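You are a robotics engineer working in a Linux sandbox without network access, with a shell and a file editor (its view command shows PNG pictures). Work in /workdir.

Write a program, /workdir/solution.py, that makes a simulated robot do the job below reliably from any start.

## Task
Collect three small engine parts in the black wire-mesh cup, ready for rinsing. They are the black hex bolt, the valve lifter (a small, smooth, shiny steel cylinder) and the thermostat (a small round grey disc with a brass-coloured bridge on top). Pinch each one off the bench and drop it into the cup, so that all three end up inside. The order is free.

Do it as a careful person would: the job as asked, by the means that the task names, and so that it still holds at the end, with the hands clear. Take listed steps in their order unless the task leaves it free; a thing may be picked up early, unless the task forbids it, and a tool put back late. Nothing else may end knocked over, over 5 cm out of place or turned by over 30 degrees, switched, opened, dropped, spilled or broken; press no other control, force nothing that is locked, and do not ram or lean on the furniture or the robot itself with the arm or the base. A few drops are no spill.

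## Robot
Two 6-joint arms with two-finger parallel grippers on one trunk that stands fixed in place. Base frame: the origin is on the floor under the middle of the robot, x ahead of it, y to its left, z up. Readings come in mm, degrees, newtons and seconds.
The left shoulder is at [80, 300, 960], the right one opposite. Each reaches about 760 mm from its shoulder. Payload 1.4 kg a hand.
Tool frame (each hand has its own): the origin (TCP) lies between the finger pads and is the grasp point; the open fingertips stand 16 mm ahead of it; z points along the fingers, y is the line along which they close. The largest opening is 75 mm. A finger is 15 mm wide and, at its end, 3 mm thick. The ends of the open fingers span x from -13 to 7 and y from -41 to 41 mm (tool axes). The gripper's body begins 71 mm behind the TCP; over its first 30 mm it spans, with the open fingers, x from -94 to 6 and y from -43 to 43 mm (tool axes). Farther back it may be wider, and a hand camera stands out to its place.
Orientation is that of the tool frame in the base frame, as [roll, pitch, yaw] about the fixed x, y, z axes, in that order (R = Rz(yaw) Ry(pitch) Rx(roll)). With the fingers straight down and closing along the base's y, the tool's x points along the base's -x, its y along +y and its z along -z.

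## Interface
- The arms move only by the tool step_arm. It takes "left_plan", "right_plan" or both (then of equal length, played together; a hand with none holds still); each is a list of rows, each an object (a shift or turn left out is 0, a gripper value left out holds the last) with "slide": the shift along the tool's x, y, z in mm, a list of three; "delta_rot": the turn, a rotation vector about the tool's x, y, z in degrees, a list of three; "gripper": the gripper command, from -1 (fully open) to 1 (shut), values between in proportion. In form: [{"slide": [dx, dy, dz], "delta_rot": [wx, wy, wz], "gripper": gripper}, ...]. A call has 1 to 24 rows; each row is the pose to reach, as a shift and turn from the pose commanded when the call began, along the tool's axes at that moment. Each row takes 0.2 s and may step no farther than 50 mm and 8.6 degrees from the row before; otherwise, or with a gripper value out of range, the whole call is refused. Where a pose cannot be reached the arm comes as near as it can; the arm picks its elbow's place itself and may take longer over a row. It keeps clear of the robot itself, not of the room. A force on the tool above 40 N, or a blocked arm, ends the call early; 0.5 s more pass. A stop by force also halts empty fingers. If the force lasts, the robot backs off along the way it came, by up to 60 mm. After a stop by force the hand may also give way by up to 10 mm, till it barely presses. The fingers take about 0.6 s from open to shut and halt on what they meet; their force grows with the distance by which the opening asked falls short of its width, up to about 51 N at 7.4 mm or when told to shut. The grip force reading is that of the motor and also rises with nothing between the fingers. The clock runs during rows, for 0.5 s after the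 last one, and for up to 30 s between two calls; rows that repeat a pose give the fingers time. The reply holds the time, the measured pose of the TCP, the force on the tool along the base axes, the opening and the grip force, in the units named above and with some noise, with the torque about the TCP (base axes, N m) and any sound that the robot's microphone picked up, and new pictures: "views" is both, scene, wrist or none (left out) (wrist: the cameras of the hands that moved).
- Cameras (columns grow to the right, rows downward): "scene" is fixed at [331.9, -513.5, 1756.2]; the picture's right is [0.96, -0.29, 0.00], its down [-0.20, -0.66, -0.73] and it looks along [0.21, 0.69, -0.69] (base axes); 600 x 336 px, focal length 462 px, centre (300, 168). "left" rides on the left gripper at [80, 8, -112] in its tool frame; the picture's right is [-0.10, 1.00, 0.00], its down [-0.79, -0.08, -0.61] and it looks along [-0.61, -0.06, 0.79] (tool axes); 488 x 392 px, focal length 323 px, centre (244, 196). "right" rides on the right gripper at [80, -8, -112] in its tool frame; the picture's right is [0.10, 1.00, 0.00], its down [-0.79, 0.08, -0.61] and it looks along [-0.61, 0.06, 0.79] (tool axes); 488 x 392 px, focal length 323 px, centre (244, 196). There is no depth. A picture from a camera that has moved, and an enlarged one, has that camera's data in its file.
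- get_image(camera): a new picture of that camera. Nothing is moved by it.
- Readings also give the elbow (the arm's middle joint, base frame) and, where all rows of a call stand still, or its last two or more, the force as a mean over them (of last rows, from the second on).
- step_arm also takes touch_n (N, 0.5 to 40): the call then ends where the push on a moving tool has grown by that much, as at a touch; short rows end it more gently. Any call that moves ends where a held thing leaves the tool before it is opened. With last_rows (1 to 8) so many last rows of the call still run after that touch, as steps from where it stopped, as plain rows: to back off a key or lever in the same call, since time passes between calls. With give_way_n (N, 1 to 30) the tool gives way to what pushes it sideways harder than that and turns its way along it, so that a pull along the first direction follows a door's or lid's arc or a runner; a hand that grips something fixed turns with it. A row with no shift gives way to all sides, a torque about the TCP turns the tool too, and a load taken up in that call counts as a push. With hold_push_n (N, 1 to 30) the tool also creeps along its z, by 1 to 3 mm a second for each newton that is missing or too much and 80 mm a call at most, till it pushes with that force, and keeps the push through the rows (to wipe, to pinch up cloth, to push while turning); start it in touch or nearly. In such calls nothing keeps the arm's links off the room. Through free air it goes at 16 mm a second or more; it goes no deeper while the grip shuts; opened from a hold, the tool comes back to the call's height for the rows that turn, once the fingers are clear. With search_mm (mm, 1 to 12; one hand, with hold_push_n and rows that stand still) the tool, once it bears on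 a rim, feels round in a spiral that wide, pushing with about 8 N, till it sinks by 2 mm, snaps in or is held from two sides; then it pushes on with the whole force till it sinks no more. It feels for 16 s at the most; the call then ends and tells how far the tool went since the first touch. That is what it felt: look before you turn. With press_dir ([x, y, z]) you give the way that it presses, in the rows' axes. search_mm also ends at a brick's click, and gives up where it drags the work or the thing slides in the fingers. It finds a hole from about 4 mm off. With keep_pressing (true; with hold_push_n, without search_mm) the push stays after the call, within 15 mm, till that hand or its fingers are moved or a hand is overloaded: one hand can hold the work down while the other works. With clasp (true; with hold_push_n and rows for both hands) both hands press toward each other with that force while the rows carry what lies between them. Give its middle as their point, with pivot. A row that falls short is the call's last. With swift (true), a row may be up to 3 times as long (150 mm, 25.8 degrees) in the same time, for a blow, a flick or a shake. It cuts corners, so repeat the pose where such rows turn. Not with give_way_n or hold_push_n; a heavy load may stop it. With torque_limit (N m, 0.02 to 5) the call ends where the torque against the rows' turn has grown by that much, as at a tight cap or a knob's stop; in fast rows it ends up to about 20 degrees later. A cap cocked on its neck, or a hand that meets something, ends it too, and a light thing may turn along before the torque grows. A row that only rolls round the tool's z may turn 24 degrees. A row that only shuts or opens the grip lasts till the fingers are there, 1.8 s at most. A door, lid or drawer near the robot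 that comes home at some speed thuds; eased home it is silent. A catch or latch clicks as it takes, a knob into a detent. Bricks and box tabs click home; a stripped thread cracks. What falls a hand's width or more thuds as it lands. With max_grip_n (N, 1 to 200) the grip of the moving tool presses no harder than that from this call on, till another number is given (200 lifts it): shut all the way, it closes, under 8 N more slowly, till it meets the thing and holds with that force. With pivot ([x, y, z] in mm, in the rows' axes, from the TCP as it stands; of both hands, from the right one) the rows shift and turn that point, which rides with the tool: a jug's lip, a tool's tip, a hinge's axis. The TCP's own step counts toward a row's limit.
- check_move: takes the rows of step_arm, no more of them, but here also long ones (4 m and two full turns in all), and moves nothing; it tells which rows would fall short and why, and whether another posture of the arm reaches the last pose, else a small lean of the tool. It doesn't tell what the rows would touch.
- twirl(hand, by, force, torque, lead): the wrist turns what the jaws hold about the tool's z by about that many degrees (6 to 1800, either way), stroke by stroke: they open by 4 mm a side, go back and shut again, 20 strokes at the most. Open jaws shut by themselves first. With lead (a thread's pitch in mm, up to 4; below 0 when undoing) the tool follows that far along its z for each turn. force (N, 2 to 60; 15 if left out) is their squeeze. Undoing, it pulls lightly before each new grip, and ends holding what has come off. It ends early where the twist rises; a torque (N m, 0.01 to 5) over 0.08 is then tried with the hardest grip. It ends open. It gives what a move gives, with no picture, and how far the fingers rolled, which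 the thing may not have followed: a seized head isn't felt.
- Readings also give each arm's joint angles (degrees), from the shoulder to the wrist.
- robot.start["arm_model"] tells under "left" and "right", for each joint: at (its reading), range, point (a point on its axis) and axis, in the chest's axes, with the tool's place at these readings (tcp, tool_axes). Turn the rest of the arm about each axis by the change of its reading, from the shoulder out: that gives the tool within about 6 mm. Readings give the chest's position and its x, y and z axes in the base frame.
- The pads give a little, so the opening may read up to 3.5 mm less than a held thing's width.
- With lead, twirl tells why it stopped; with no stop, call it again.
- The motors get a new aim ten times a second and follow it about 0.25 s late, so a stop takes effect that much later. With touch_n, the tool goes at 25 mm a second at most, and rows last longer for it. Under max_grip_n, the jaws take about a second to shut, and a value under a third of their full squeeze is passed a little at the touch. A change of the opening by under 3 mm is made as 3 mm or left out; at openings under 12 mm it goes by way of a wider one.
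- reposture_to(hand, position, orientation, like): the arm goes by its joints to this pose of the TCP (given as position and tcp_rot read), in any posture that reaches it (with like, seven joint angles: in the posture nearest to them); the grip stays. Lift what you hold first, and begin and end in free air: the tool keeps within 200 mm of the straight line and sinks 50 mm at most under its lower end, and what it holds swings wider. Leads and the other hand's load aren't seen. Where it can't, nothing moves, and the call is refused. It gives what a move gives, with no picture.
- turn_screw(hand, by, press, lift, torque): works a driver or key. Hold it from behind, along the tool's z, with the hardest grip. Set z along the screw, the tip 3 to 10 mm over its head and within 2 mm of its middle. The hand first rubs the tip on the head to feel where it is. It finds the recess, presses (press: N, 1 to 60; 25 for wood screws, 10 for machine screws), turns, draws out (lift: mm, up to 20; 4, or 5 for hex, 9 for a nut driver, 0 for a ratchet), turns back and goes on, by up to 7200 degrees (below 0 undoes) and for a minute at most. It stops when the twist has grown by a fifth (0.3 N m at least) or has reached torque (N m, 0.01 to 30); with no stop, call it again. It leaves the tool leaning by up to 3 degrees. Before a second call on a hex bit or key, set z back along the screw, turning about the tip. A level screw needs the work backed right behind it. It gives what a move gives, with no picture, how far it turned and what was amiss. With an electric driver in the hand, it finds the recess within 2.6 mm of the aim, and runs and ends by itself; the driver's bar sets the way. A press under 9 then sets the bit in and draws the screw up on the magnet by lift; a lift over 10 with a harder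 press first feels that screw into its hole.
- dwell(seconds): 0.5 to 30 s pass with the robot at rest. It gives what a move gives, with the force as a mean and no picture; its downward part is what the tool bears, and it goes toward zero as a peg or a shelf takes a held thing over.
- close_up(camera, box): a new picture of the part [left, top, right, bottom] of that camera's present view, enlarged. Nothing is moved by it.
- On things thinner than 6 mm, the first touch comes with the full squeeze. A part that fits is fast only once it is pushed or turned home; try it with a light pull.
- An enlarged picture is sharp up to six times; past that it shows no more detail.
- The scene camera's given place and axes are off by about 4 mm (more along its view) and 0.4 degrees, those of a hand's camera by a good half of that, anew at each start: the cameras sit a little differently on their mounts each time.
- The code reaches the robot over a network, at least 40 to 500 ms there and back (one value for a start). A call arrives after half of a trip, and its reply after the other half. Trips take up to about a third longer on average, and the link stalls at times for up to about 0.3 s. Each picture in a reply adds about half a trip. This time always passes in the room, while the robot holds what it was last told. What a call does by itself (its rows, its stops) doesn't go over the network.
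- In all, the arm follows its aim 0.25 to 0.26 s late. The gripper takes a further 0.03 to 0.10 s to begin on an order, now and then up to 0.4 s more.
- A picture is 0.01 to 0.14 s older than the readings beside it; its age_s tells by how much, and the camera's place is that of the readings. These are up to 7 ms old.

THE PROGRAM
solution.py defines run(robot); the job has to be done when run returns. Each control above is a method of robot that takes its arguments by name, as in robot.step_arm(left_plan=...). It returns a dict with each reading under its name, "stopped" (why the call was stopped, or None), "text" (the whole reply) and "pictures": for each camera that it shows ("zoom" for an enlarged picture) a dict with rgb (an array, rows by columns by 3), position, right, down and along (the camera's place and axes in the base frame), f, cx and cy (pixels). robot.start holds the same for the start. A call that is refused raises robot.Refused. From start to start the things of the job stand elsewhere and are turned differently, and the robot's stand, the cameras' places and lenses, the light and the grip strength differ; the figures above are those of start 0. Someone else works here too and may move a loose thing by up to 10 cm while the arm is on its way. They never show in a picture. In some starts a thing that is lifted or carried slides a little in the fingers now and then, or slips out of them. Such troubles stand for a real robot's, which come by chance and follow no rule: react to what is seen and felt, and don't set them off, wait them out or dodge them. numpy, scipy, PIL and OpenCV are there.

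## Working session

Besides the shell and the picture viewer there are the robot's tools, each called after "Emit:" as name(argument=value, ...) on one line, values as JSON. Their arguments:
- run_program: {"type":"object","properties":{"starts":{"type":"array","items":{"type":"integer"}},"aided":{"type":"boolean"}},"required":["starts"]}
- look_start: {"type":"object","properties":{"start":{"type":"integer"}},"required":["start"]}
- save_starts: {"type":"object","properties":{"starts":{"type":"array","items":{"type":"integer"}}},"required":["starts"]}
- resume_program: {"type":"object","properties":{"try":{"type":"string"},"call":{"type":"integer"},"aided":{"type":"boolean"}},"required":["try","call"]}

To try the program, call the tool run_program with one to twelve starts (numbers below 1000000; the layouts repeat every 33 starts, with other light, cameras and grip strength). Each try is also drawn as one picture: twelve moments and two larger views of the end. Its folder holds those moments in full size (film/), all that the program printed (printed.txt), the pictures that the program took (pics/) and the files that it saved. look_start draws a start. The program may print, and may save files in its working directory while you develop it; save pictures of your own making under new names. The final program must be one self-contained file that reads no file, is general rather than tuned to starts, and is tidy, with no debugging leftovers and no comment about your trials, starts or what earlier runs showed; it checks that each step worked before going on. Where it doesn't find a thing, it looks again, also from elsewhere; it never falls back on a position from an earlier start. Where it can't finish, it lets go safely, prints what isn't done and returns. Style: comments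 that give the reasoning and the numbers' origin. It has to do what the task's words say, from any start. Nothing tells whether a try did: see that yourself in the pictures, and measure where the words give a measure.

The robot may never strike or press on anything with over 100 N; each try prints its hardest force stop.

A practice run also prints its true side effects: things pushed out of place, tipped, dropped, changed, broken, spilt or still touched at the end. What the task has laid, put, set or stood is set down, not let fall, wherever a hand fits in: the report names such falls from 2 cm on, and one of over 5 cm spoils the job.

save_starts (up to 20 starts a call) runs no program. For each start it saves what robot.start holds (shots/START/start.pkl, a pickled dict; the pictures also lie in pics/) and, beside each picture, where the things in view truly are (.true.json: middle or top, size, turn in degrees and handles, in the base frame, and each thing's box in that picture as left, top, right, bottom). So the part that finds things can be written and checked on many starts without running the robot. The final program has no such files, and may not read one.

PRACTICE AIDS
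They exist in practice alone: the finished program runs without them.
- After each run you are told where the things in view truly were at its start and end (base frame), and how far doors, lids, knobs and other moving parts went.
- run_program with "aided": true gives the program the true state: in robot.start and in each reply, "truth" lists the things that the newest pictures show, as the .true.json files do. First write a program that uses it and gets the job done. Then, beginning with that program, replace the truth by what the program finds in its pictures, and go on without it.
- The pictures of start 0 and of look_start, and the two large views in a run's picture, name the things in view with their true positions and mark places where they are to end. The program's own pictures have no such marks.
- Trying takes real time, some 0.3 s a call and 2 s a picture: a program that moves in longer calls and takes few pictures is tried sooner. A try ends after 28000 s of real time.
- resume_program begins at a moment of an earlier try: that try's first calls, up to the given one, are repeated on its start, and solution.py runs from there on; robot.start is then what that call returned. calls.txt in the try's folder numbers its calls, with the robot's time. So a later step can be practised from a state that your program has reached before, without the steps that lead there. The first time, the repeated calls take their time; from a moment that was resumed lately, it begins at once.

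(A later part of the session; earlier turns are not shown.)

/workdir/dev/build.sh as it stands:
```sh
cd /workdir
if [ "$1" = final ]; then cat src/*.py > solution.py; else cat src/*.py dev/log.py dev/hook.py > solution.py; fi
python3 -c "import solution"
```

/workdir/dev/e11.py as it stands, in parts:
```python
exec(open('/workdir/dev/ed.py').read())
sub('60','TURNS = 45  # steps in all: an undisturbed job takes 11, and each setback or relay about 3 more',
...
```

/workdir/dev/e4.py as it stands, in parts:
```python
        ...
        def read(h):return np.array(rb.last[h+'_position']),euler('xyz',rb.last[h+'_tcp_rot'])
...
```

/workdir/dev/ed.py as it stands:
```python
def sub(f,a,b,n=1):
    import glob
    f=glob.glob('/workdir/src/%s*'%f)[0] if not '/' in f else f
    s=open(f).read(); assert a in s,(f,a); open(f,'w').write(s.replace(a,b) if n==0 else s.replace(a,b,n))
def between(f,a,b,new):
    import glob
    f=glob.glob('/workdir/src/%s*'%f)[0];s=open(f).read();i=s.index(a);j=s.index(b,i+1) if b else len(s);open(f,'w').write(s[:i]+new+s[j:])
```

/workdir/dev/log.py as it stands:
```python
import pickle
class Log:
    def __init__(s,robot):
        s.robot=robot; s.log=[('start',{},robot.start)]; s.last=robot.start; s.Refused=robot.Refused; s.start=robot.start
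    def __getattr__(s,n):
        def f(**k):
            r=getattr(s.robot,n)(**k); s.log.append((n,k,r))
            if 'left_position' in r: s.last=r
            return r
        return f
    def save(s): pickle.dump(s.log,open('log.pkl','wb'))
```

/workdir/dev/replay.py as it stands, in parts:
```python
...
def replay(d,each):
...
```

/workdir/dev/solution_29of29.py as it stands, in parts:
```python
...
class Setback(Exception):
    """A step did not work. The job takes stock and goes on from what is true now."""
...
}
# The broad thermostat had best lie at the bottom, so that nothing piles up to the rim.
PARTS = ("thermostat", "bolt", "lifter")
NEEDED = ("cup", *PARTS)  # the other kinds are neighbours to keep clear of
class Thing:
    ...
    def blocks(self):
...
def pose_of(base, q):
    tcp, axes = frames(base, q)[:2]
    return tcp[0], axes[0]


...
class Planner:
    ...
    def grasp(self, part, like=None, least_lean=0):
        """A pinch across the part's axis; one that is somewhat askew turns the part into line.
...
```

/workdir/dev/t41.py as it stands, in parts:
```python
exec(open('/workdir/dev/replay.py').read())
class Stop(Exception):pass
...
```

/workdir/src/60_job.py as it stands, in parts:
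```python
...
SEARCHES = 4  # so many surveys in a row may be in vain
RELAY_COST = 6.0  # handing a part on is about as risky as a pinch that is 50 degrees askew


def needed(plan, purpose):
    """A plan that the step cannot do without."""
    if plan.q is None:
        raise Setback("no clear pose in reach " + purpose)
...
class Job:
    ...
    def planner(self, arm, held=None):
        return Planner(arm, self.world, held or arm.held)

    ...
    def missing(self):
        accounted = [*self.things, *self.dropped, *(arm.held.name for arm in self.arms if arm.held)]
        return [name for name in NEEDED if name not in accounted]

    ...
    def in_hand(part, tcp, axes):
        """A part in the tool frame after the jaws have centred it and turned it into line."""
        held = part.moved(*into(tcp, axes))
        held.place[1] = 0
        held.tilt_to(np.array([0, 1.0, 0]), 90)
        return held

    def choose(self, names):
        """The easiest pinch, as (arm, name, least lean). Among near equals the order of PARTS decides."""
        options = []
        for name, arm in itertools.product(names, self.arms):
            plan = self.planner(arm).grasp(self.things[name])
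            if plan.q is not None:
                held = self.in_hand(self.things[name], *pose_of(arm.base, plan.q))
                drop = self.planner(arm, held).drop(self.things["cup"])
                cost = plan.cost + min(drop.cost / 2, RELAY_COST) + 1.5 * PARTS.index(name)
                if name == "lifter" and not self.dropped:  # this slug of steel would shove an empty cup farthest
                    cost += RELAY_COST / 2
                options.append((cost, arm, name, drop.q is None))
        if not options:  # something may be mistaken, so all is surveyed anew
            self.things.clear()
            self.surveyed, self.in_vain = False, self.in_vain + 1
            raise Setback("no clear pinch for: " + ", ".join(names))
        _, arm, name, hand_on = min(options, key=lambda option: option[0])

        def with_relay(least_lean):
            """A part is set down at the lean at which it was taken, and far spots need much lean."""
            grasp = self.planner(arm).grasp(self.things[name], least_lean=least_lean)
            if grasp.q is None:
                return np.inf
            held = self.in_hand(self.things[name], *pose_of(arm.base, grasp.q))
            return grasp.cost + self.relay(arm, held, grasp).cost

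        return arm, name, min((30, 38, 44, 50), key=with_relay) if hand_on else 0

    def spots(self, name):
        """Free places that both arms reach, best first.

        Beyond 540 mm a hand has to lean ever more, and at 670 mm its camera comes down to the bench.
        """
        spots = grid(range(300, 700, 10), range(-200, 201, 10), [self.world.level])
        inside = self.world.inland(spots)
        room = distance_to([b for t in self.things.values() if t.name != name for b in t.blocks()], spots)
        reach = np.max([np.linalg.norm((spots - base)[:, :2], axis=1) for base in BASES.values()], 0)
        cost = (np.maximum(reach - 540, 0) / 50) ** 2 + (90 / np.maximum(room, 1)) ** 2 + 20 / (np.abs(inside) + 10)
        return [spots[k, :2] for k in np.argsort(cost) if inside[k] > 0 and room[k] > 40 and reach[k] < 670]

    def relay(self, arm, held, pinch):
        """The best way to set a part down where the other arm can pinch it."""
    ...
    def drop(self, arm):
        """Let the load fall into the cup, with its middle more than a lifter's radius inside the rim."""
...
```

View /tmp/m2.png

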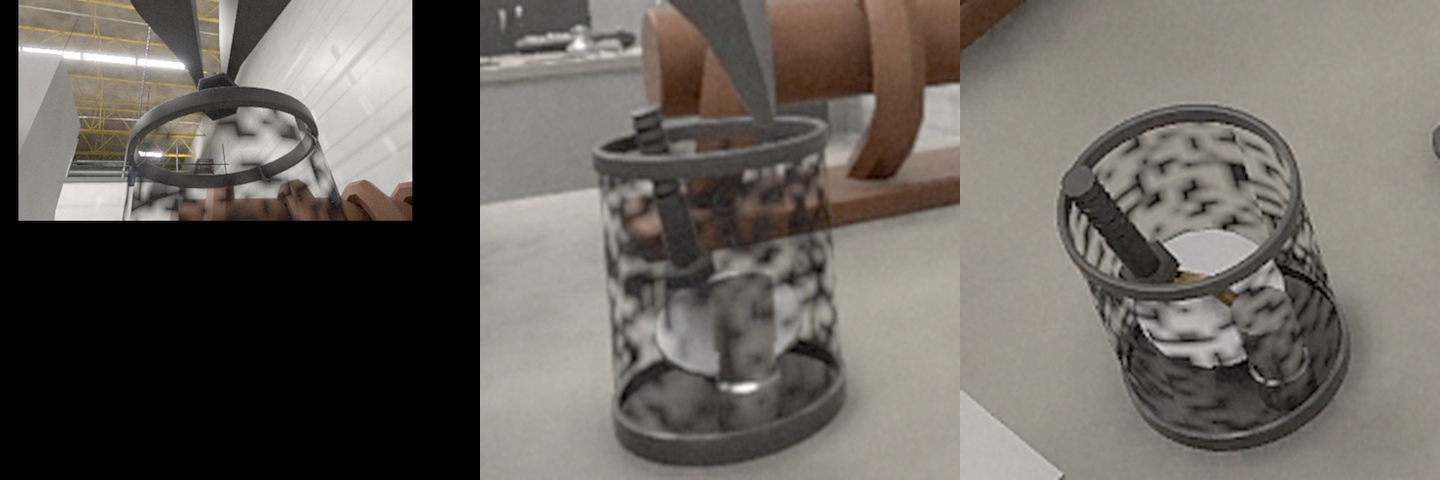

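```bash
cd /workdir && cat > dev/t42.py <<'E'
exec(open('/workdir/dev/replay.py').read())
class Stop(Exception):pass
def each(job,cam,n,i,T):
    if n<5 or job.missing(): return
    out=[];t0=time.time()
    for name in PARTS:
        best=(np.inf,)*5
        for arm in job.arms:
            pl=job.planner(arm);plan=pl.grasp(job.things[name])
            if plan.q is not None:
                held=job.in_hand(job.things[name],*pose_of(arm.base,plan.q));drop=job.planner(arm,held).drop(job.things['cup'])
                pl.blocks={k:v for k,v in pl.blocks.items() if k not in PARTS}
                best=min(best,(plan.cost+min(drop.cost/2,RELAY_COST),plan.cost,plan.cost-pl.grasp(job.things[name]).cost,drop.cost/2,np.hypot(*(job.things['cup'].place-arm.base)[:2])))
        out.append((best,name))
    print('L%02d'%(int(d.split('start')[1])%33),' | '.join('%s %4.1f g%3.1f crowd %3.1f d%4.1f r%.0f'%(nm[:4],*b) for b,nm in out),'%.0fs'%(time.time()-t0),flush=True)
    raise Stop
for d in sys.argv[1:]:
    try: replay(d,each)
    except Stop: pass
E
cat /tmp/dirs | OMP_NUM_THREADS=1 xargs -P 2 -n 2 python3 dev/t42.py 2>&1 | sort
```

```text
L00 ther  4.4 g1.6 crowd 0.0 d 2.8 r744 | bolt  6.2 g3.2 crowd 0.0 d 3.0 r744 | lift  2.7 g0.9 crowd 0.0 d 1.8 r744 2s
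L01 ther  4.0 g1.5 crowd 0.0 d 2.5 r649 | bolt  5.2 g1.6 crowd 0.0 d 3.6 r526 | lift  3.0 g1.8 crowd 0.0 d 1.2 r526 3s
L02 ther  6.1 g1.7 crowd 0.0 d 4.4 r764 | bolt  8.3 g5.7 crowd 0.5 d 2.7 r764 | lift  3.1 g0.8 crowd 0.0 d 2.3 r746 2s
L03 ther  6.7 g4.1 crowd 0.0 d 2.6 r668 | bolt  5.5 g2.5 crowd 0.0 d 3.1 r668 | lift  2.2 g0.8 crowd 0.0 d 1.4 r668 2s
L04 ther  7.5 g1.6 crowd 0.0 d 6.0 r775 | bolt  6.1 g3.3 crowd 0.3 d 2.7 r663 | lift  2.2 g0.8 crowd 0.0 d 1.4 r663 2s
L05 ther  4.2 g1.5 crowd 0.0 d 2.7 r755 | bolt  7.4 g4.4 crowd 1.2 d 3.0 r651 | lift  2.6 g1.3 crowd 0.5 d 1.3 r651 2s
L06 ther  4.3 g1.5 crowd 0.0 d 2.8 r734 | bolt  5.4 g3.1 crowd 0.0 d 2.3 r734 | lift  4.1 g2.2 crowd 0.0 d 1.9 r734 2s
L07 ther  4.2 g1.5 crowd 0.0 d 2.7 r726 | bolt  4.1 g1.9 crowd 0.0 d 2.3 r670 | lift  3.6 g2.2 crowd 0.4 d 1.5 r670 3s
L08 ther  4.4 g1.5 crowd 0.0 d 2.9 r755 | bolt  3.4 g1.3 crowd 0.1 d 2.1 r701 | lift  2.5 g0.8 crowd 0.0 d 1.7 r701 2s
L09 ther  7.5 g1.5 crowd 0.0 d inf r796 | bolt  5.1 g1.8 crowd 0.4 d 3.3 r667 | lift  2.2 g0.8 crowd 0.0 d 1.4 r667 1s
L10 ther  7.8 g1.8 crowd 0.0 d 7.7 r779 | bolt  6.0 g2.3 crowd 1.0 d 3.6 r727 | lift  2.8 g0.9 crowd 0.2 d 1.9 r727 2s
L11 ther  4.0 g1.5 crowd 0.0 d 2.6 r678 | bolt  8.3 g4.7 crowd 0.0 d 3.6 r678 | lift  2.6 g1.4 crowd 0.1 d 1.2 r609 3s
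L12 ther  4.2 g1.6 crowd 0.0 d 2.5 r652 | bolt  5.0 g2.5 crowd 0.6 d 2.5 r738 | lift  2.2 g0.8 crowd 0.1 d 1.3 r652 2s
L13 ther  5.9 g1.5 crowd 0.0 d 4.4 r772 | bolt  3.6 g1.1 crowd 0.0 d 2.5 r772 | lift  2.5 g1.0 crowd 0.0 d 1.5 r726 2s
L14 ther  4.2 g1.5 crowd 0.0 d 2.7 r743 | bolt  4.7 g2.6 crowd 0.1 d 2.1 r743 | lift  3.4 g1.4 crowd 0.0 d 2.0 r754 2s
L15 ther  4.1 g1.5 crowd 0.0 d 2.6 r675 | bolt  3.1 g1.4 crowd 0.0 d 1.8 r663 | lift  2.4 g1.3 crowd 0.0 d 1.2 r675 2s
L16 ther  4.2 g1.5 crowd 0.0 d 2.7 r721 | bolt  5.0 g1.8 crowd 0.3 d 3.2 r721 | lift  2.2 g0.8 crowd 0.0 d 1.4 r664 2s
L17 ther  4.0 g1.5 crowd 0.0 d 2.6 r678 | bolt  4.0 g1.5 crowd 0.0 d 2.5 r678 | lift  2.3 g0.8 crowd 0.0 d 1.5 r678 1s
L18 ther  7.6 g1.6 crowd 0.0 d inf r810 | bolt  3.7 g1.2 crowd 0.0 d 2.5 r717 | lift 10.4 g9.3 crowd 0.0 d 1.0 r717 3s
L19 ther  7.5 g1.5 crowd 0.0 d inf r864 | bolt  4.0 g1.3 crowd 0.0 d 2.7 r727 | lift  3.0 g1.0 crowd 0.2 d 2.0 r727 1s
L20 ther  4.0 g1.5 crowd 0.0 d 2.6 r669 | bolt  4.3 g1.5 crowd 0.0 d 2.8 r591 | lift  2.0 g0.9 crowd 0.0 d 1.1 r591 2s
L21 ther  5.2 g2.5 crowd 0.0 d 2.7 r728 | bolt  4.2 g1.7 crowd 0.0 d 2.5 r728 | lift  3.0 g1.3 crowd 0.0 d 1.7 r728 2s
L22 ther  4.3 g1.5 crowd 0.0 d 2.8 r724 | bolt  2.8 g1.0 crowd 0.0 d 1.8 r724 | lift  2.8 g0.8 crowd 0.0 d 2.0 r724 1s
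L23 ther  7.5 g1.5 crowd 0.0 d inf r804 | bolt  4.3 g1.3 crowd 0.2 d 3.0 r757 | lift  3.3 g0.9 crowd 0.1 d 2.4 r757 2s
L24 ther  4.2 g1.5 crowd 0.0 d 2.7 r736 | bolt  4.6 g2.1 crowd 0.4 d 2.5 r621 | lift  2.1 g1.0 crowd 0.0 d 1.1 r621 2s
L25 ther  4.4 g1.5 crowd 0.0 d 2.9 r753 | bolt  5.0 g2.7 crowd 0.1 d 2.3 r753 | lift  3.3 g0.8 crowd 0.0 d 2.6 r753 2s
L26 ther  4.3 g1.5 crowd 0.0 d 2.8 r755 | bolt  3.5 g1.5 crowd 0.0 d 2.1 r755 | lift  2.2 g0.8 crowd 0.0 d 1.4 r679 2s
L27 ther  4.3 g1.5 crowd 0.0 d 2.8 r758 | bolt  4.2 g2.5 crowd 0.0 d 1.8 r758 | lift  3.3 g0.8 crowd 0.0 d 2.6 r758 2s
L28 ther  4.4 g1.7 crowd 0.0 d 2.7 r722 | bolt  3.9 g1.9 crowd 0.0 d 2.1 r722 | lift  2.7 g0.8 crowd 0.0 d 2.0 r722 2s
L29 ther  4.2 g1.5 crowd 0.0 d 2.7 r733 | bolt  2.7 g1.0 crowd 0.0 d 1.8 r733 | lift  2.9 g0.8 crowd 0.0 d 2.1 r733 2s
L30 ther  4.7 g1.5 crowd 0.0 d 3.2 r760 | bolt  7.8 g3.8 crowd 0.0 d 4.1 r760 | lift  3.9 g1.5 crowd 0.0 d 2.4 r760 2s
L31 ther  4.3 g1.7 crowd 0.0 d 2.6 r702 | bolt  2.7 g1.0 crowd 0.0 d 1.8 r702 | lift  3.0 g1.7 crowd 0.0 d 1.3 r702 1s
L32 ther  7.5 g1.5 crowd 0.0 d inf r823 | bolt  6.3 g3.5 crowd 0.7 d 2.8 r731 | lift  2.8 g1.1 crowd 0.2 d 1.7 r731 1s
```

```bash
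cd /workdir && grep -n "PARTS" src/*.py && cat src/00_about.py && python3 - <<'E'
exec(open('/workdir/dev/ed.py').read())
between('60','    def choose(self, names):','    def spots(self, name):','''    def choose(self, names):
        """The easiest pinch, with some regard to the order, as (arm, name, least lean)."""
        options = []
        for name, arm in itertools.product(names, self.arms):
            plan = self.planner(arm).grasp(self.things[name])
            if plan.q is not None:
                held = self.in_hand(self.things[name], *pose_of(arm.base, plan.q))
                drop = self.planner(arm, held).drop(self.things["cup"])
                cost = plan.cost + min(drop.cost / 2, RELAY_COST) + ORDER_COSTS[name]
                options.append((cost, arm, name, drop.q is None))
        for _, arm, name, hand_on in sorted(options, key=lambda option: option[0]):
            if not hand_on:
                return arm, name, 0
            # A part is set down at the lean at which it was taken, and far spots need much lean.
            cost, least_lean = min((self.cost_of_relay(arm, name, lean), lean) for lean in (30, 38, 44, 50))
            if cost < np.inf:
                return arm, name, least_lean
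        self.things.clear()  # something may be mistaken, so all is surveyed anew
        self.surveyed, self.in_vain = False, self.in_vain + 1
        raise Setback("no clear way to the cup for: " + ", ".join(names))

    def cost_of_relay(self, arm, name, least_lean):
        grasp = self.planner(arm).grasp(self.things[name], least_lean=least_lean)
        if grasp.q is None:
            return np.inf
        held = self.in_hand(self.things[name], *pose_of(arm.base, grasp.q))
        return grasp.cost + self.relay(arm, held, grasp).cost

''')
sub('60','''50 degrees askew
''','''50 degrees askew
# The broad thermostat had best lie at the bottom, and the long bolt next, so that
# it does not stand out over the rim. The heavy lifter would shove an empty cup
# farthest, so it waits even for a relay, unless it is in the way.
ORDER_COSTS = {"thermostat": 0.0, "bolt": 1.5, "lifter": RELAY_COST + 2}
''')
sub('25','''# The broad thermostat had best lie at the bottom, so that nothing piles up to the rim.
''','')
E
cat > dev/t43.py <<'E'
exec(open('/workdir/dev/replay.py').read())
class Stop(Exception):pass
def each(job,cam,n,i,T):
    if n<5 or job.missing(): return
    out=[]
    while any(p in job.things for p in PARTS):
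        arm,name,lean=job.choose([p for p in PARTS if p in job.things])
        s='%s %s'%(name[:4],arm.name[0])
        if lean:
            s+=' R%d %.1f'%(lean,job.cost_of_relay(arm,name,lean))
            keep={p:job.things.pop(p) for p in PARTS if p in job.things and p!=name}
            s+=' (alone %.1f)'%min(job.cost_of_relay(arm,name,l) for l in (30,38,44,50)); job.things.update(keep)
        out.append(s);del job.things[name];job.dropped.add(name)
    print('L%02d'%(int(d.split('start')[1])%33),' | '.join(out),flush=True)
    raise Stop
for d in sys.argv[1:]:
    try: replay(d,each)
    except Stop: pass
E
cat /tmp/dirs | OMP_NUM_THREADS=1 xargs -P 2 -n 2 python3 dev/t43.py 2>&1 | sort
```

```text
src/25_kinds.py:71:PARTS = ("thermostat", "bolt", "lifter")
src/25_kinds.py:72:NEEDED = ("cup", *PARTS)  # the other kinds are neighbours to keep clear of
src/55_world.py:135:                strayed = np.hypot(*(rough.place - near)[:2]) / 100 - 1 if near is not None and name in PARTS else 0
src/60_job.py:180:        """The easiest pinch, as (arm, name, least lean). Among near equals the order of PARTS decides."""
src/60_job.py:187:                cost = plan.cost + min(drop.cost / 2, RELAY_COST) + 1.5 * PARTS.index(name)
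src/60_job.py:325:        holder, waiting = self.holder(), [name for name in PARTS if name in self.things]
src/60_job.py:345:            return not self.strays(self.scene, self.world.look(self.scene, 3)[0], PARTS)
src/60_job.py:376:    print("Not known to be in the cup:", ", ".join(name for name in PARTS if name not in job.dropped) or "none")
"""Collect the hex bolt, the valve lifter and the thermostat in the wire-mesh cup.

Things are found by matching their outlines in the pictures. Their known sizes
give depth, and one fit over all sightings gives their places, the bench's
height, and the errors of the cameras and of the arms' readings. The hand
looks again just before each pinch and each release, so what is left of those
errors cancels.

A part is pinched by the arm that gets at it best. If that arm does not reach
the cup, it sets the part down where the other one can take it. The job goes
step by step from what is known now, so the same steps deal with a thing that
has been moved, a pinch that missed and a part that has slipped.

Lengths are in mm and angles in degrees, in the base frame unless said otherwise.
"""

L00 ther l | bolt l | lift l
L01 ther r | bolt l | lift l
L02 ther r | bolt r | lift l
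L03 ther l | bolt l | lift l
L04 ther r | bolt l | lift l
L05 ther r | bolt l | lift l
L06 ther l | bolt l | lift l
L07 ther r | bolt l | lift l
L08 ther r | bolt l | lift l
L09 bolt l | ther r R38 3.9 (alone 3.8) | lift l
L10 bolt l | ther r | lift l
L11 ther r | bolt r | lift r
L12 ther l | bolt r | lift l
L13 bolt r | ther r | lift l
L14 ther r | bolt l | lift l
L15 ther r | bolt l | lift r
L16 ther r | bolt r | lift l
L17 ther r | bolt r | lift r
L18 bolt l | ther r R38 3.9 (alone 3.9) | lift l
L19 bolt l | ther r R38 3.9 (alone 3.8) | lift l
L20 ther r | bolt l | lift l
L21 ther l | bolt l | lift l
L22 ther l | bolt l | lift l
L23 bolt l | ther r R30 3.8 (alone 3.5) | lift l
L24 ther r | bolt l | lift l
L25 ther l | bolt l | lift l
L26 ther r | bolt r | lift l
L27 ther r | bolt r | lift r
L28 ther l | bolt l | lift l
L29 ther l | bolt l | lift l
L30 ther r | bolt r | lift r
L31 bolt l | ther l | lift l
L32 ther r R30 3.7 (alone 3.5) | bolt l | lift l
```

```bash
cd /workdir && sh dev/build.sh final; md5sum solution.py; awk 'length>120' solution.py | wc -l; diff dev/solution_29of29.py solution.py; python3 -c "print(69993%33)"
```

```text
2f02fe5616fed039d6ee52e641ca0353  solution.py
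0
206d205
< # The broad thermostat had best lie at the bottom, so that nothing piles up to the rim.
1150a1150,1153
> # The broad thermostat had best lie at the bottom, and the long bolt next, so that
> # it does not stand out over the rim. The heavy lifter would shove an empty cup
> # farthest, so it waits even for a relay, unless it is in the way.
> ORDER_COSTS = {"thermostat": 0.0, "bolt": 1.5, "lifter": RELAY_COST + 2}
1325c1328
<         """The easiest pinch, as (arm, name, least lean). Among near equals the order of PARTS decides."""
---
>         """The easiest pinch, with some regard to the order, as (arm, name, least lean)."""
1332c1335
<                 cost = plan.cost + min(drop.cost / 2, RELAY_COST) + 1.5 * PARTS.index(name)
---
>                 cost = plan.cost + min(drop.cost / 2, RELAY_COST) + ORDER_COSTS[name]
1334,1348c1337,1353
<         if not options:  # something may be mistaken, so all is surveyed anew
<             self.things.clear()
<             self.surveyed, self.in_vain = False, self.in_vain + 1
<             raise Setback("no clear pinch for: " + ", ".join(names))
<         _, arm, name, hand_on = min(options, key=lambda option: option[0])
< 
<         def with_relay(least_lean):
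<             """A part is set down at the lean at which it was taken, and far spots need much lean."""
<             grasp = self.planner(arm).grasp(self.things[name], least_lean=least_lean)
<             if grasp.q is None:
<                 return np.inf
<             held = self.in_hand(self.things[name], *pose_of(arm.base, grasp.q))
<             return grasp.cost + self.relay(arm, held, grasp).cost
< 
<         return arm, name, min((30, 38, 44, 50), key=with_relay) if hand_on else 0
---
>         for _, arm, name, hand_on in sorted(options, key=lambda option: option[0]):
>             if not hand_on:
>                 return arm, name, 0
>             # A part is set down at the lean at which it was taken, and far spots need much lean.
>             cost, least_lean = min((self.cost_of_relay(arm, name, lean), lean) for lean in (30, 38, 44, 50))
>             if cost < np.inf:
>                 return arm, name, least_lean
>         self.things.clear()  # something may be mistaken, so all is surveyed anew
>         self.surveyed, self.in_vain = False, self.in_vain + 1
>         raise Setback("no clear way to the cup for: " + ", ".join(names))
> 
>     def cost_of_relay(self, arm, name, least_lean):
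>         grasp = self.planner(arm).grasp(self.things[name], least_lean=least_lean)
>         if grasp.q is None:
>             return np.inf
>         held = self.in_hand(self.things[name], *pose_of(arm.base, grasp.q))
>         return grasp.cost + self.relay(arm, held, grasp).cost
0
```

Emit:
run_program(starts=[69993,69994,69995,69996,69997,69998])

```text
start 69993: the program ran to its end; ended at 176 s after 124 calls; force stops 0; side effects: none; picture: runs/027_start69993/film.png
truly, at the start (base frame, mm): hex bolt middle [531.0, 124.0, 903.0], turned -103.0 degrees; pen pot middle [787.0, 211.0, 942.0], turned -115.0 degrees; gummed valve lifter middle [636.0, 163.0, 917.0], turned -22.0 degrees; thermostat middle [525.0, -40.0, 903.0], turned 1.0 degrees; timing gear middle [527.0, 341.0, 905.0], turned -90.0 degrees; ball bearing middle [516.0, 548.0, 901.0], turned -88.0 degrees; twin-cam head middle [706.0, 559.0, 988.0], turned -90.0 degrees; water pump middle [722.0, -1.0, 939.0], turned -87.0 degrees
truly, at the end (base frame, mm): hex bolt middle [780.0, 203.0, 933.0], turned -20.0 degrees; pen pot middle [783.0, 211.0, 942.0], turned -115.0 degrees; gummed valve lifter middle [771.0, 220.0, 951.0], turned 35.0 degrees; thermostat middle [791.0, 214.0, 907.0], turned 32.0 degrees
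Done: the three parts were dropped into the cup, and none lies around it.

start 69994: the program ran to its end; ended at 209 s after 116 calls; force stops 0; side effects: none; picture: runs/027_start69994/film.png
truly, at the start (base frame, mm): hex bolt middle [594.0, -35.0, 918.0], turned -39.0 degrees; pen pot middle [556.0, 115.0, 958.0], turned 43.0 degrees; gummed valve lifter middle [521.0, 194.0, 933.0], turned 80.0 degrees; thermostat middle [581.0, -190.0, 919.0], turned 18.0 degrees; timing gear middle [571.0, 274.0, 921.0], turned -89.0 degrees; rocker arm middle [715.0, -357.0, 919.0], turned 4.0 degrees; water pump middle [726.0, -112.0, 955.0], turned -86.0 degrees; twin-cam head middle [746.0, 495.0, 1004.0], turned -89.0 degrees; oil filter middle [538.0, 694.0, 959.0], turned -83.0 degrees
truly, at the end (base frame, mm): hex bolt middle [559.0, 120.0, 953.0], turned -18.0 degrees; pen pot middle [557.0, 114.0, 958.0], turned 43.0 degrees; gummed valve lifter middle [550.0, 99.0, 974.0], turned 100.0 degrees; thermostat middle [553.0, 109.0, 923.0], turned 78.0 degrees
Done: the three parts were dropped into the cup, and none lies around it.

start 69995: the program ran to its end; ended at 175 s after 118 calls; force stops 0; side effects: none; picture: runs/027_start69995/film.png
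truly, at the start (base frame, mm): hex bolt middle [643.0, -71.0, 902.0], turned -49.0 degrees; pen pot middle [749.0, 4.0, 941.0], turned 157.0 degrees; gummed valve lifter middle [505.0, 21.0, 916.0], turned -141.0 degrees; thermostat middle [516.0, -300.0, 903.0], turned -129.0 degrees; timing gear middle [543.0, 188.0, 904.0], turned -98.0 degrees; ball bearing middle [561.0, 395.0, 901.0], turned -96.0 degrees; twin-cam head middle [751.0, 380.0, 987.0], turned -97.0 degrees; water pump middle [681.0, -291.0, 939.0], turned -95.0 degrees; rocker arm middle [632.0, -533.0, 903.0], turned -4.0 degrees
truly, at the end (base frame, mm): hex bolt middle [746.0, -8.0, 940.0], turned 22.0 degrees; pen pot middle [743.0, -3.0, 941.0], turned 159.0 degrees; gummed valve lifter middle [725.0, 15.0, 941.0], turned -129.0 degrees; thermostat middle [745.0, 0.0, 907.0], turned -2.0 degrees
Done: the three parts were dropped into the cup, and none lies around it.

start 69996: the program ran to its end; ended at 207 s after 117 calls; force stops 0; side effects: none; picture: runs/027_start69996/film.png
truly, at the start (base frame, mm): hex bolt middle [577.0, 25.0, 912.0], turned -147.0 degrees; pen pot middle [730.0, 227.0, 951.0], turned -111.0 degrees; gummed valve lifter middle [493.0, 194.0, 926.0], turned -25.0 degrees; thermostat middle [617.0, -73.0, 913.0], turned 174.0 degrees; timing gear middle [509.0, 343.0, 914.0], turned -88.0 degrees; rocker arm middle [749.0, -276.0, 913.0], turned 6.0 degrees
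truly, at the end (base frame, mm): hex bolt middle [740.0, 221.0, 915.0], turned 123.0 degrees; pen pot middle [746.0, 224.0, 951.0], turned -116.0 degrees; gummed valve lifter middle [736.0, 210.0, 928.0], turned -132.0 degrees; thermostat middle [763.0, 234.0, 924.0], turned 135.0 degrees
Done: the three parts were dropped into the cup, and none lies around it.

start 69997: the program ran to its end; ended at 197 s after 121 calls; force stops 0; side effects: none; picture: runs/027_start69997/film.png
truly, at the start (base frame, mm): hex bolt middle [600.0, 35.0, 915.0], turned 87.0 degrees; pen pot middle [713.0, 114.0, 954.0], turned 102.0 degrees; gummed valve lifter middle [573.0, 221.0, 929.0], turned 55.0 degrees; thermostat middle [619.0, -152.0, 915.0], turned -85.0 degrees; timing gear middle [537.0, 328.0, 917.0], turned -88.0 degrees; ball bearing middle [516.0, 534.0, 913.0], turned -86.0 degrees; twin-cam head middle [706.0, 554.0, 1000.0], turned -87.0 degrees; water pump middle [755.0, -89.0, 951.0], turned -85.0 degrees
truly, at the end (base frame, mm): hex bolt middle [732.0, 123.0, 944.0], turned 177.0 degrees; pen pot middle [732.0, 120.0, 954.0], turned 98.0 degrees; gummed valve lifter middle [722.0, 117.0, 959.0], turned 78.0 degrees; thermostat middle [735.0, 110.0, 926.0], turned -3.0 degrees; oil filter middle [491.0, 746.0, 955.0], turned -81.0 degrees; ball bearing middle [516.0, 534.0, 913.0], turned -86.0 degrees
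Done: the three parts were dropped into the cup, and none lies around it.

start 69998: the program ran to its end; ended at 188 s after 117 calls; force stops 0; side effects: none; picture: runs/027_start69998/film.png
truly, at the start (base frame, mm): hex bolt middle [561.0, 121.0, 902.0], turned -94.0 degrees; pen pot middle [683.0, 126.0, 941.0], turned -25.0 degrees; gummed valve lifter middle [517.0, 84.0, 916.0], turned 57.0 degrees; thermostat middle [494.0, -163.0, 903.0], turned 58.0 degrees; timing gear middle [546.0, 277.0, 904.0], turned -95.0 degrees; ball bearing middle [552.0, 484.0, 901.0], turned -93.0 degrees; rocker arm middle [626.0, -366.0, 903.0], turned -1.0 degrees; water pump middle [663.0, -123.0, 939.0], turned -92.0 degrees; twin-cam head middle [742.0, 480.0, 987.0], turned -94.0 degrees
truly, at the end (base frame, mm): hex bolt middle [691.0, 131.0, 934.0], turned -19.0 degrees; pen pot middle [693.0, 137.0, 941.0], turned -24.0 degrees; gummed valve lifter middle [695.0, 153.0, 943.0], turned 93.0 degrees; thermostat middle [693.0, 146.0, 907.0], turned -102.0 degrees
Done: the three parts were dropped into the cup, and none lies around it.
```

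Emit:
run_program(starts=[69999,70000,70001,70002,70003,70004])

```text
start 69999: the program ran to its end; ended at 181 s after 114 calls; force stops 0; side effects: none; picture: runs/028_start69999/film.png
truly, at the start (base frame, mm): hex bolt middle [625.0, 197.0, 903.0], turned 99.0 degrees; pen pot middle [791.0, 237.0, 942.0], turned -102.0 degrees; gummed valve lifter middle [519.0, 289.0, 917.0], turned 149.0 degrees; thermostat middle [587.0, 79.0, 904.0], turned -104.0 degrees; timing gear middle [534.0, 370.0, 905.0], turned -87.0 degrees; ball bearing middle [511.0, 576.0, 902.0], turned -85.0 degrees; rocker arm middle [745.0, -191.0, 904.0], turned 7.0 degrees; water pump middle [746.0, 55.0, 940.0], turned -84.0 degrees; twin-cam head middle [700.0, 598.0, 988.0], turned -86.0 degrees
truly, at the end (base frame, mm): hex bolt middle [786.0, 225.0, 921.0], turned 145.0 degrees; pen pot middle [797.0, 235.0, 942.0], turned -101.0 degrees; gummed valve lifter middle [782.0, 245.0, 925.0], turned -74.0 degrees; thermostat middle [815.0, 240.0, 915.0], turned -91.0 degrees
Done: the three parts were dropped into the cup, and none lies around it.

start 70000: the program ran to its end; ended at 206 s after 115 calls; force stops 0; side effects: none; picture: runs/028_start70000/film.png
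truly, at the start (base frame, mm): hex bolt middle [549.0, 127.0, 911.0], turned -77.0 degrees; pen pot middle [694.0, 69.0, 950.0], turned -26.0 degrees; gummed valve lifter middle [524.0, 205.0, 925.0], turned -168.0 degrees; thermostat middle [546.0, -193.0, 911.0], turned -177.0 degrees; timing gear middle [570.0, 275.0, 913.0], turned -96.0 degrees; rocker arm middle [640.0, -370.0, 911.0], turned -3.0 degrees; ball bearing middle [581.0, 482.0, 909.0], turned -95.0 degrees; water pump middle [682.0, -128.0, 947.0], turned -93.0 degrees; twin-cam head middle [771.0, 472.0, 996.0], turned -96.0 degrees
truly, at the end (base frame, mm): hex bolt middle [702.0, 68.0, 944.0], turned -16.0 degrees; pen pot middle [702.0, 74.0, 950.0], turned -28.0 degrees; gummed valve lifter middle [709.0, 92.0, 946.0], turned -133.0 degrees; thermostat middle [700.0, 83.0, 915.0], turned -81.0 degrees
Done: the three parts were dropped into the cup, and none lies around it.

start 70001: the program ran to its end; ended at 191 s after 120 calls; force stops 0; side effects: none; picture: runs/028_start70001/film.png
truly, at the start (base frame, mm): hex bolt middle [474.0, 117.0, 908.0], turned -169.0 degrees; pen pot middle [731.0, 50.0, 947.0], turned 7.0 degrees; gummed valve lifter middle [536.0, 73.0, 922.0], turned -129.0 degrees; thermostat middle [527.0, -142.0, 909.0], turned -147.0 degrees; timing gear middle [513.0, 258.0, 910.0], turned -91.0 degrees; ball bearing middle [504.0, 465.0, 907.0], turned -89.0 degrees; water pump middle [665.0, -132.0, 945.0], turned -88.0 degrees; oil filter middle [490.0, 678.0, 948.0], turned -84.0 degrees; twin-cam head middle [694.0, 475.0, 993.0], turned -90.0 degrees
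truly, at the end (base frame, mm): hex bolt middle [735.0, 49.0, 939.0], turned 154.0 degrees; pen pot middle [738.0, 55.0, 947.0], turned 8.0 degrees; gummed valve lifter middle [725.0, 45.0, 949.0], turned -137.0 degrees; thermostat middle [745.0, 61.0, 913.0], turned -151.0 degrees; oil filter middle [490.0, 678.0, 948.0], turned -84.0 degrees
Done: the three parts were dropped into the cup, and none lies around it.

start 70002: the program ran to its end; ended at 202 s after 122 calls; force stops 0; side effects: none; picture: runs/028_start70002/film.png
truly, at the start (base frame, mm): hex bolt middle [639.0, 19.0, 919.0], turned 145.0 degrees; pen pot middle [718.0, 158.0, 958.0], turned -44.0 degrees; gummed valve lifter middle [544.0, 79.0, 933.0], turned 109.0 degrees; thermostat middle [621.0, -198.0, 920.0], turned 123.0 degrees; timing gear middle [565.0, 266.0, 921.0], turned -92.0 degrees; ball bearing middle [562.0, 474.0, 918.0], turned -91.0 degrees; rocker arm middle [759.0, -371.0, 920.0], turned 1.0 degrees; twin-cam head middle [752.0, 477.0, 1004.0], turned -92.0 degrees; water pump middle [786.0, -126.0, 956.0], turned -90.0 degrees
truly, at the end (base frame, mm): hex bolt middle [695.0, 149.0, 920.0], turned 58.0 degrees; pen pot middle [696.0, 147.0, 958.0], turned -44.0 degrees; gummed valve lifter middle [672.0, 156.0, 937.0], turned 68.0 degrees; thermostat middle [706.0, 143.0, 931.0], turned 156.0 degrees
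Done: the three parts were dropped into the cup, and none lies around it.

start 70003: the program ran to its end; ended at 293 s after 150 calls; force stops 0; side effects: none; picture: runs/028_start70003/film.png
truly, at the start (base frame, mm): hex bolt middle [635.0, 35.0, 903.0], turned -34.0 degrees; pen pot middle [758.0, 63.0, 942.0], turned 180.0 degrees; gummed valve lifter middle [554.0, 37.0, 917.0], turned 156.0 degrees; thermostat middle [651.0, -94.0, 904.0], turned -93.0 degrees; timing gear middle [574.0, 290.0, 905.0], turned -95.0 degrees; rocker arm middle [735.0, -356.0, 904.0], turned -2.0 degrees; twin-cam head middle [772.0, 491.0, 988.0], turned -95.0 degrees; water pump middle [772.0, -113.0, 940.0], turned -92.0 degrees
truly, at the end (base frame, mm): hex bolt middle [797.0, 41.0, 931.0], turned 17.0 degrees; pen pot middle [771.0, 52.0, 942.0], turned -169.0 degrees; gummed valve lifter middle [770.0, 69.0, 930.0], turned -95.0 degrees; thermostat middle [763.0, 46.0, 908.0], turned -73.0 degrees
Done: the three parts were dropped into the cup, and none lies around it.

start 70004: the program ran to its end; ended at 162 s after 114 calls; force stops 0; side effects: none; picture: runs/028_start70004/film.png
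truly, at the start (base frame, mm): hex bolt middle [595.0, -12.0, 905.0], turned -12.0 degrees; pen pot middle [627.0, 58.0, 944.0], turned -10.0 degrees; gummed valve lifter middle [533.0, 23.0, 919.0], turned 24.0 degrees; thermostat middle [493.0, -298.0, 906.0], turned 118.0 degrees; timing gear middle [543.0, 194.0, 907.0], turned -98.0 degrees; ball bearing middle [560.0, 401.0, 904.0], turned -96.0 degrees; rocker arm middle [640.0, -422.0, 906.0], turned -4.0 degrees; oil filter middle [574.0, 614.0, 945.0], turned -91.0 degrees; twin-cam head middle [750.0, 386.0, 990.0], turned -97.0 degrees; water pump middle [688.0, -180.0, 942.0], turned -95.0 degrees
truly, at the end (base frame, mm): hex bolt middle [624.0, 62.0, 928.0], turned 35.0 degrees; pen pot middle [625.0, 58.0, 944.0], turned -10.0 degrees; gummed valve lifter middle [616.0, 63.0, 954.0], turned 52.0 degrees; thermostat middle [634.0, 57.0, 910.0], turned -151.0 degrees
Done: the three parts were dropped into the cup, and none lies around it.
```

Emit:
run_program(starts=[70005,70006,70007,70008,70009,70010])

```text
start 70005: the program ran to its end; ended at 241 s after 140 calls; force stops 0; side effects: none; picture: runs/029_start70005/film.png
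truly, at the start (base frame, mm): hex bolt middle [529.0, 51.0, 905.0], turned -99.0 degrees; pen pot middle [677.0, 94.0, 944.0], turned 165.0 degrees; gummed valve lifter middle [498.0, 138.0, 919.0], turned -166.0 degrees; thermostat middle [524.0, -56.0, 905.0], turned 132.0 degrees; timing gear middle [571.0, 254.0, 907.0], turned -99.0 degrees; twin-cam head middle [783.0, 440.0, 990.0], turned -99.0 degrees; oil filter middle [613.0, 673.0, 945.0], turned -93.0 degrees
truly, at the end (base frame, mm): hex bolt middle [704.0, 78.0, 931.0], turned -113.0 degrees; pen pot middle [698.0, 80.0, 944.0], turned 170.0 degrees; gummed valve lifter middle [687.0, 67.0, 938.0], turned -25.0 degrees; thermostat middle [694.0, 88.0, 909.0], turned -10.0 degrees
Setback: the cup is not where it was
Done: the three parts were dropped into the cup, and none lies around it.

start 70006: the program ran to its end; ended at 183 s after 120 calls; force stops 0; side effects: none; picture: runs/029_start70006/film.png
truly, at the start (base frame, mm): hex bolt middle [490.0, -37.0, 907.0], turned -125.0 degrees; pen pot middle [747.0, 51.0, 946.0], turned -107.0 degrees; gummed valve lifter middle [610.0, 11.0, 921.0], turned -17.0 degrees; thermostat middle [589.0, -164.0, 908.0], turned -17.0 degrees; timing gear middle [551.0, 202.0, 909.0], turned -99.0 degrees; ball bearing middle [572.0, 408.0, 906.0], turned -97.0 degrees; oil filter middle [590.0, 621.0, 947.0], turned -93.0 degrees; twin-cam head middle [762.0, 389.0, 992.0], turned -99.0 degrees
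truly, at the end (base frame, mm): hex bolt middle [755.0, 52.0, 910.0], turned -176.0 degrees; pen pot middle [755.0, 51.0, 946.0], turned -108.0 degrees; gummed valve lifter middle [757.0, 34.0, 912.0], turned -85.0 degrees; thermostat middle [753.0, 62.0, 919.0], turned 11.0 degrees
Done: the three parts were dropped into the cup, and none lies around it.

start 70007: the program ran to its end; ended at 171 s after 114 calls; force stops 0; side effects: none; picture: runs/029_start70007/film.png
truly, at the start (base frame, mm): hex bolt middle [518.0, -63.0, 916.0], turned -80.0 degrees; pen pot middle [742.0, -15.0, 955.0], turned -29.0 degrees; gummed valve lifter middle [615.0, 168.0, 930.0], turned -42.0 degrees; thermostat middle [526.0, -255.0, 916.0], turned 100.0 degrees; timing gear middle [578.0, 242.0, 918.0], turned -96.0 degrees; ball bearing middle [589.0, 450.0, 914.0], turned -94.0 degrees; rocker arm middle [693.0, -435.0, 916.0], turned -2.0 degrees; water pump middle [733.0, -192.0, 952.0], turned -93.0 degrees; twin-cam head middle [779.0, 441.0, 1001.0], turned -96.0 degrees
truly, at the end (base frame, mm): hex bolt middle [757.0, -5.0, 938.0], turned -167.0 degrees; pen pot middle [756.0, -7.0, 955.0], turned -30.0 degrees; gummed valve lifter middle [759.0, 10.0, 946.0], turned 95.0 degrees; thermostat middle [757.0, -17.0, 921.0], turned -172.0 degrees
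Done: the three parts were dropped into the cup, and none lies around it.

start 70008: the program ran to its end; ended at 229 s after 121 calls; force stops 0; side effects: none; picture: runs/029_start70008/film.png
truly, at the start (base frame, mm): hex bolt middle [529.0, 93.0, 916.0], turned -165.0 degrees; pen pot middle [661.0, 25.0, 955.0], turned -74.0 degrees; gummed valve lifter middle [579.0, 20.0, 930.0], turned 163.0 degrees; thermostat middle [523.0, -217.0, 917.0], turned 179.0 degrees; timing gear middle [542.0, 224.0, 918.0], turned -94.0 degrees; ball bearing middle [543.0, 432.0, 915.0], turned -92.0 degrees; rocker arm middle [641.0, -416.0, 917.0], turned 0.0 degrees; water pump middle [671.0, -173.0, 953.0], turned -91.0 degrees; twin-cam head middle [733.0, 431.0, 1001.0], turned -93.0 degrees
truly, at the end (base frame, mm): hex bolt middle [667.0, 32.0, 939.0], turned 158.0 degrees; pen pot middle [667.0, 30.0, 955.0], turned -73.0 degrees; gummed valve lifter middle [668.0, 47.0, 945.0], turned -95.0 degrees; thermostat middle [660.0, 23.0, 921.0], turned 163.0 degrees
Done: the three parts were dropped into the cup, and none lies around it.

start 70009: the program ran to its end; ended at 187 s after 117 calls; force stops 0; side effects: none; picture: runs/029_start70009/film.png
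truly, at the start (base frame, mm): hex bolt middle [620.0, -38.0, 913.0], turned 46.0 degrees; pen pot middle [682.0, 63.0, 953.0], turned -74.0 degrees; gummed valve lifter middle [473.0, -13.0, 928.0], turned -22.0 degrees; thermostat middle [563.0, -145.0, 914.0], turned 151.0 degrees; timing gear middle [554.0, 242.0, 916.0], turned -97.0 degrees; ball bearing middle [569.0, 449.0, 912.0], turned -95.0 degrees; twin-cam head middle [759.0, 436.0, 999.0], turned -97.0 degrees; water pump middle [697.0, -231.0, 950.0], turned -94.0 degrees; oil filter middle [580.0, 662.0, 954.0], turned -91.0 degrees
truly, at the end (base frame, mm): hex bolt middle [679.0, 70.0, 933.0], turned 5.0 degrees; pen pot middle [681.0, 63.0, 953.0], turned -74.0 degrees; gummed valve lifter middle [674.0, 46.0, 935.0], turned -109.0 degrees; thermostat middle [697.0, 60.0, 924.0], turned -170.0 degrees
Done: the three parts were dropped into the cup, and none lies around it.

start 70010: the program ran to its end; ended at 199 s after 113 calls; force stops 0; side effects: none; picture: runs/029_start70010/film.png
truly, at the start (base frame, mm): hex bolt middle [708.0, 171.0, 901.0], turned -25.0 degrees; pen pot middle [814.0, 305.0, 940.0], turned -70.0 degrees; gummed valve lifter middle [523.0, 299.0, 915.0], turned 8.0 degrees; thermostat middle [579.0, 24.0, 901.0], turned -56.0 degrees; timing gear middle [564.0, 427.0, 903.0], turned -97.0 degrees; ball bearing middle [578.0, 633.0, 899.0], turned -95.0 degrees
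truly, at the end (base frame, mm): hex bolt middle [818.0, 312.0, 929.0], turned -27.0 degrees; pen pot middle [811.0, 305.0, 940.0], turned -70.0 degrees; gummed valve lifter middle [818.0, 298.0, 937.0], turned -51.0 degrees; thermostat middle [805.0, 300.0, 919.0], turned -129.0 degrees; end vise handle middle [84.0, -1044.0, 956.0], turned to 0.0 degrees (shut 0.0, open 3600.0)
truly, parts that move: end vise handle turns from 0 (shut) to 3600 (open) degrees: 0 at the start, 0 to 0 on the way, 0 at the end
Done: the three parts were dropped into the cup, and none lies around it.
```

Emit:
run_program(starts=[70011,70012,70013,70014,70015])

```text
start 70011: the program ran to its end; ended at 219 s after 144 calls; force stops 0; side effects: none; picture: runs/030_start70011/film.png
truly, at the start (base frame, mm): hex bolt middle [598.0, 33.0, 920.0], turned 136.0 degrees; pen pot middle [755.0, 121.0, 959.0], turned -43.0 degrees; gummed valve lifter middle [696.0, 219.0, 934.0], turned 162.0 degrees; thermostat middle [657.0, -248.0, 920.0], turned 123.0 degrees; twin-cam head middle [730.0, 494.0, 1005.0], turned -90.0 degrees
truly, at the end (base frame, mm): hex bolt middle [770.0, 116.0, 922.0], turned -107.0 degrees; pen pot middle [773.0, 115.0, 959.0], turned -51.0 degrees; gummed valve lifter middle [757.0, 118.0, 972.0], turned 125.0 degrees; thermostat middle [789.0, 112.0, 929.0], turned 172.0 degrees
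Done: the three parts were dropped into the cup, and none lies around it.

start 70012: the program ran to its end; ended at 208 s after 139 calls; force stops 0; side effects: none; picture: runs/030_start70012/film.png
truly, at the start (base frame, mm): hex bolt middle [621.0, 156.0, 906.0], turned 13.0 degrees; pen pot middle [778.0, 194.0, 945.0], turned 91.0 degrees; gummed valve lifter middle [543.0, 126.0, 920.0], turned 38.0 degrees; thermostat middle [618.0, -178.0, 906.0], turned -142.0 degrees; timing gear middle [552.0, 316.0, 908.0], turned -91.0 degrees; ball bearing middle [543.0, 524.0, 905.0], turned -89.0 degrees; twin-cam head middle [733.0, 533.0, 991.0], turned -90.0 degrees
truly, at the end (base frame, mm): hex bolt middle [815.0, 173.0, 934.0], turned -72.0 degrees; pen pot middle [788.0, 179.0, 945.0], turned 90.0 degrees; gummed valve lifter middle [786.0, 197.0, 920.0], turned 90.0 degrees; thermostat middle [791.0, 164.0, 917.0], turned -117.0 degrees
Done: the three parts were dropped into the cup, and none lies around it.

start 70013: the program ran to its end; ended at 192 s after 121 calls; force stops 0; side effects: none; picture: runs/030_start70013/film.png
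truly, at the start (base frame, mm): hex bolt middle [522.0, -106.0, 919.0], turned 109.0 degrees; pen pot middle [609.0, 62.0, 958.0], turned 87.0 degrees; gummed valve lifter middle [512.0, 94.0, 933.0], turned -105.0 degrees; thermostat middle [526.0, -335.0, 919.0], turned 40.0 degrees; timing gear middle [585.0, 220.0, 921.0], turned -101.0 degrees; ball bearing middle [612.0, 426.0, 918.0], turned -99.0 degrees; rocker arm middle [646.0, -465.0, 919.0], turned -7.0 degrees; water pump middle [705.0, -227.0, 955.0], turned -98.0 degrees; twin-cam head middle [801.0, 402.0, 1004.0], turned -100.0 degrees
truly, at the end (base frame, mm): hex bolt middle [619.0, 70.0, 949.0], turned 137.0 degrees; pen pot middle [616.0, 66.0, 958.0], turned 89.0 degrees; gummed valve lifter middle [612.0, 53.0, 971.0], turned -101.0 degrees; thermostat middle [607.0, 62.0, 923.0], turned 13.0 degrees
Done: the three parts were dropped into the cup, and none lies around it.

start 70014: the program ran to its end; ended at 174 s after 115 calls; force stops 0; side effects: none; picture: runs/030_start70014/film.png
truly, at the start (base frame, mm): hex bolt middle [529.0, 29.0, 915.0], turned -81.0 degrees; pen pot middle [769.0, 149.0, 954.0], turned 120.0 degrees; gummed valve lifter middle [624.0, 220.0, 929.0], turned 42.0 degrees; thermostat middle [528.0, -148.0, 916.0], turned 2.0 degrees; timing gear middle [567.0, 300.0, 917.0], turned -93.0 degrees; ball bearing middle [567.0, 507.0, 914.0], turned -91.0 degrees; rocker arm middle [673.0, -340.0, 916.0], turned 0.0 degrees; water pump middle [702.0, -96.0, 952.0], turned -90.0 degrees; twin-cam head middle [757.0, 508.0, 1000.0], turned -93.0 degrees
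truly, at the end (base frame, mm): hex bolt middle [779.0, 138.0, 943.0], turned -17.0 degrees; pen pot middle [780.0, 145.0, 954.0], turned 120.0 degrees; gummed valve lifter middle [781.0, 162.0, 957.0], turned 83.0 degrees; thermostat middle [782.0, 155.0, 920.0], turned 45.0 degrees
Done: the three parts were dropped into the cup, and none lies around it.

start 70015: the program ran to its end; ended at 174 s after 116 calls; force stops 0; side effects: none; picture: runs/030_start70015/film.png
truly, at the start (base frame, mm): hex bolt middle [570.0, 123.0, 916.0], turned 143.0 degrees; pen pot middle [767.0, 134.0, 955.0], turned -80.0 degrees; gummed valve lifter middle [478.0, 155.0, 930.0], turned 129.0 degrees; thermostat middle [483.0, -45.0, 917.0], turned 173.0 degrees; timing gear middle [538.0, 265.0, 918.0], turned -95.0 degrees; rocker arm middle [671.0, -317.0, 917.0], turned -1.0 degrees; twin-cam head middle [733.0, 469.0, 1001.0], turned -94.0 degrees; water pump middle [705.0, -74.0, 953.0], turned -92.0 degrees
truly, at the end (base frame, mm): hex bolt middle [780.0, 145.0, 939.0], turned 167.0 degrees; pen pot middle [780.0, 137.0, 955.0], turned -82.0 degrees; gummed valve lifter middle [766.0, 124.0, 949.0], turned 44.0 degrees; thermostat middle [783.0, 129.0, 927.0], turned 168.0 degrees
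Done: the three parts were dropped into the cup, and none lies around it.
```

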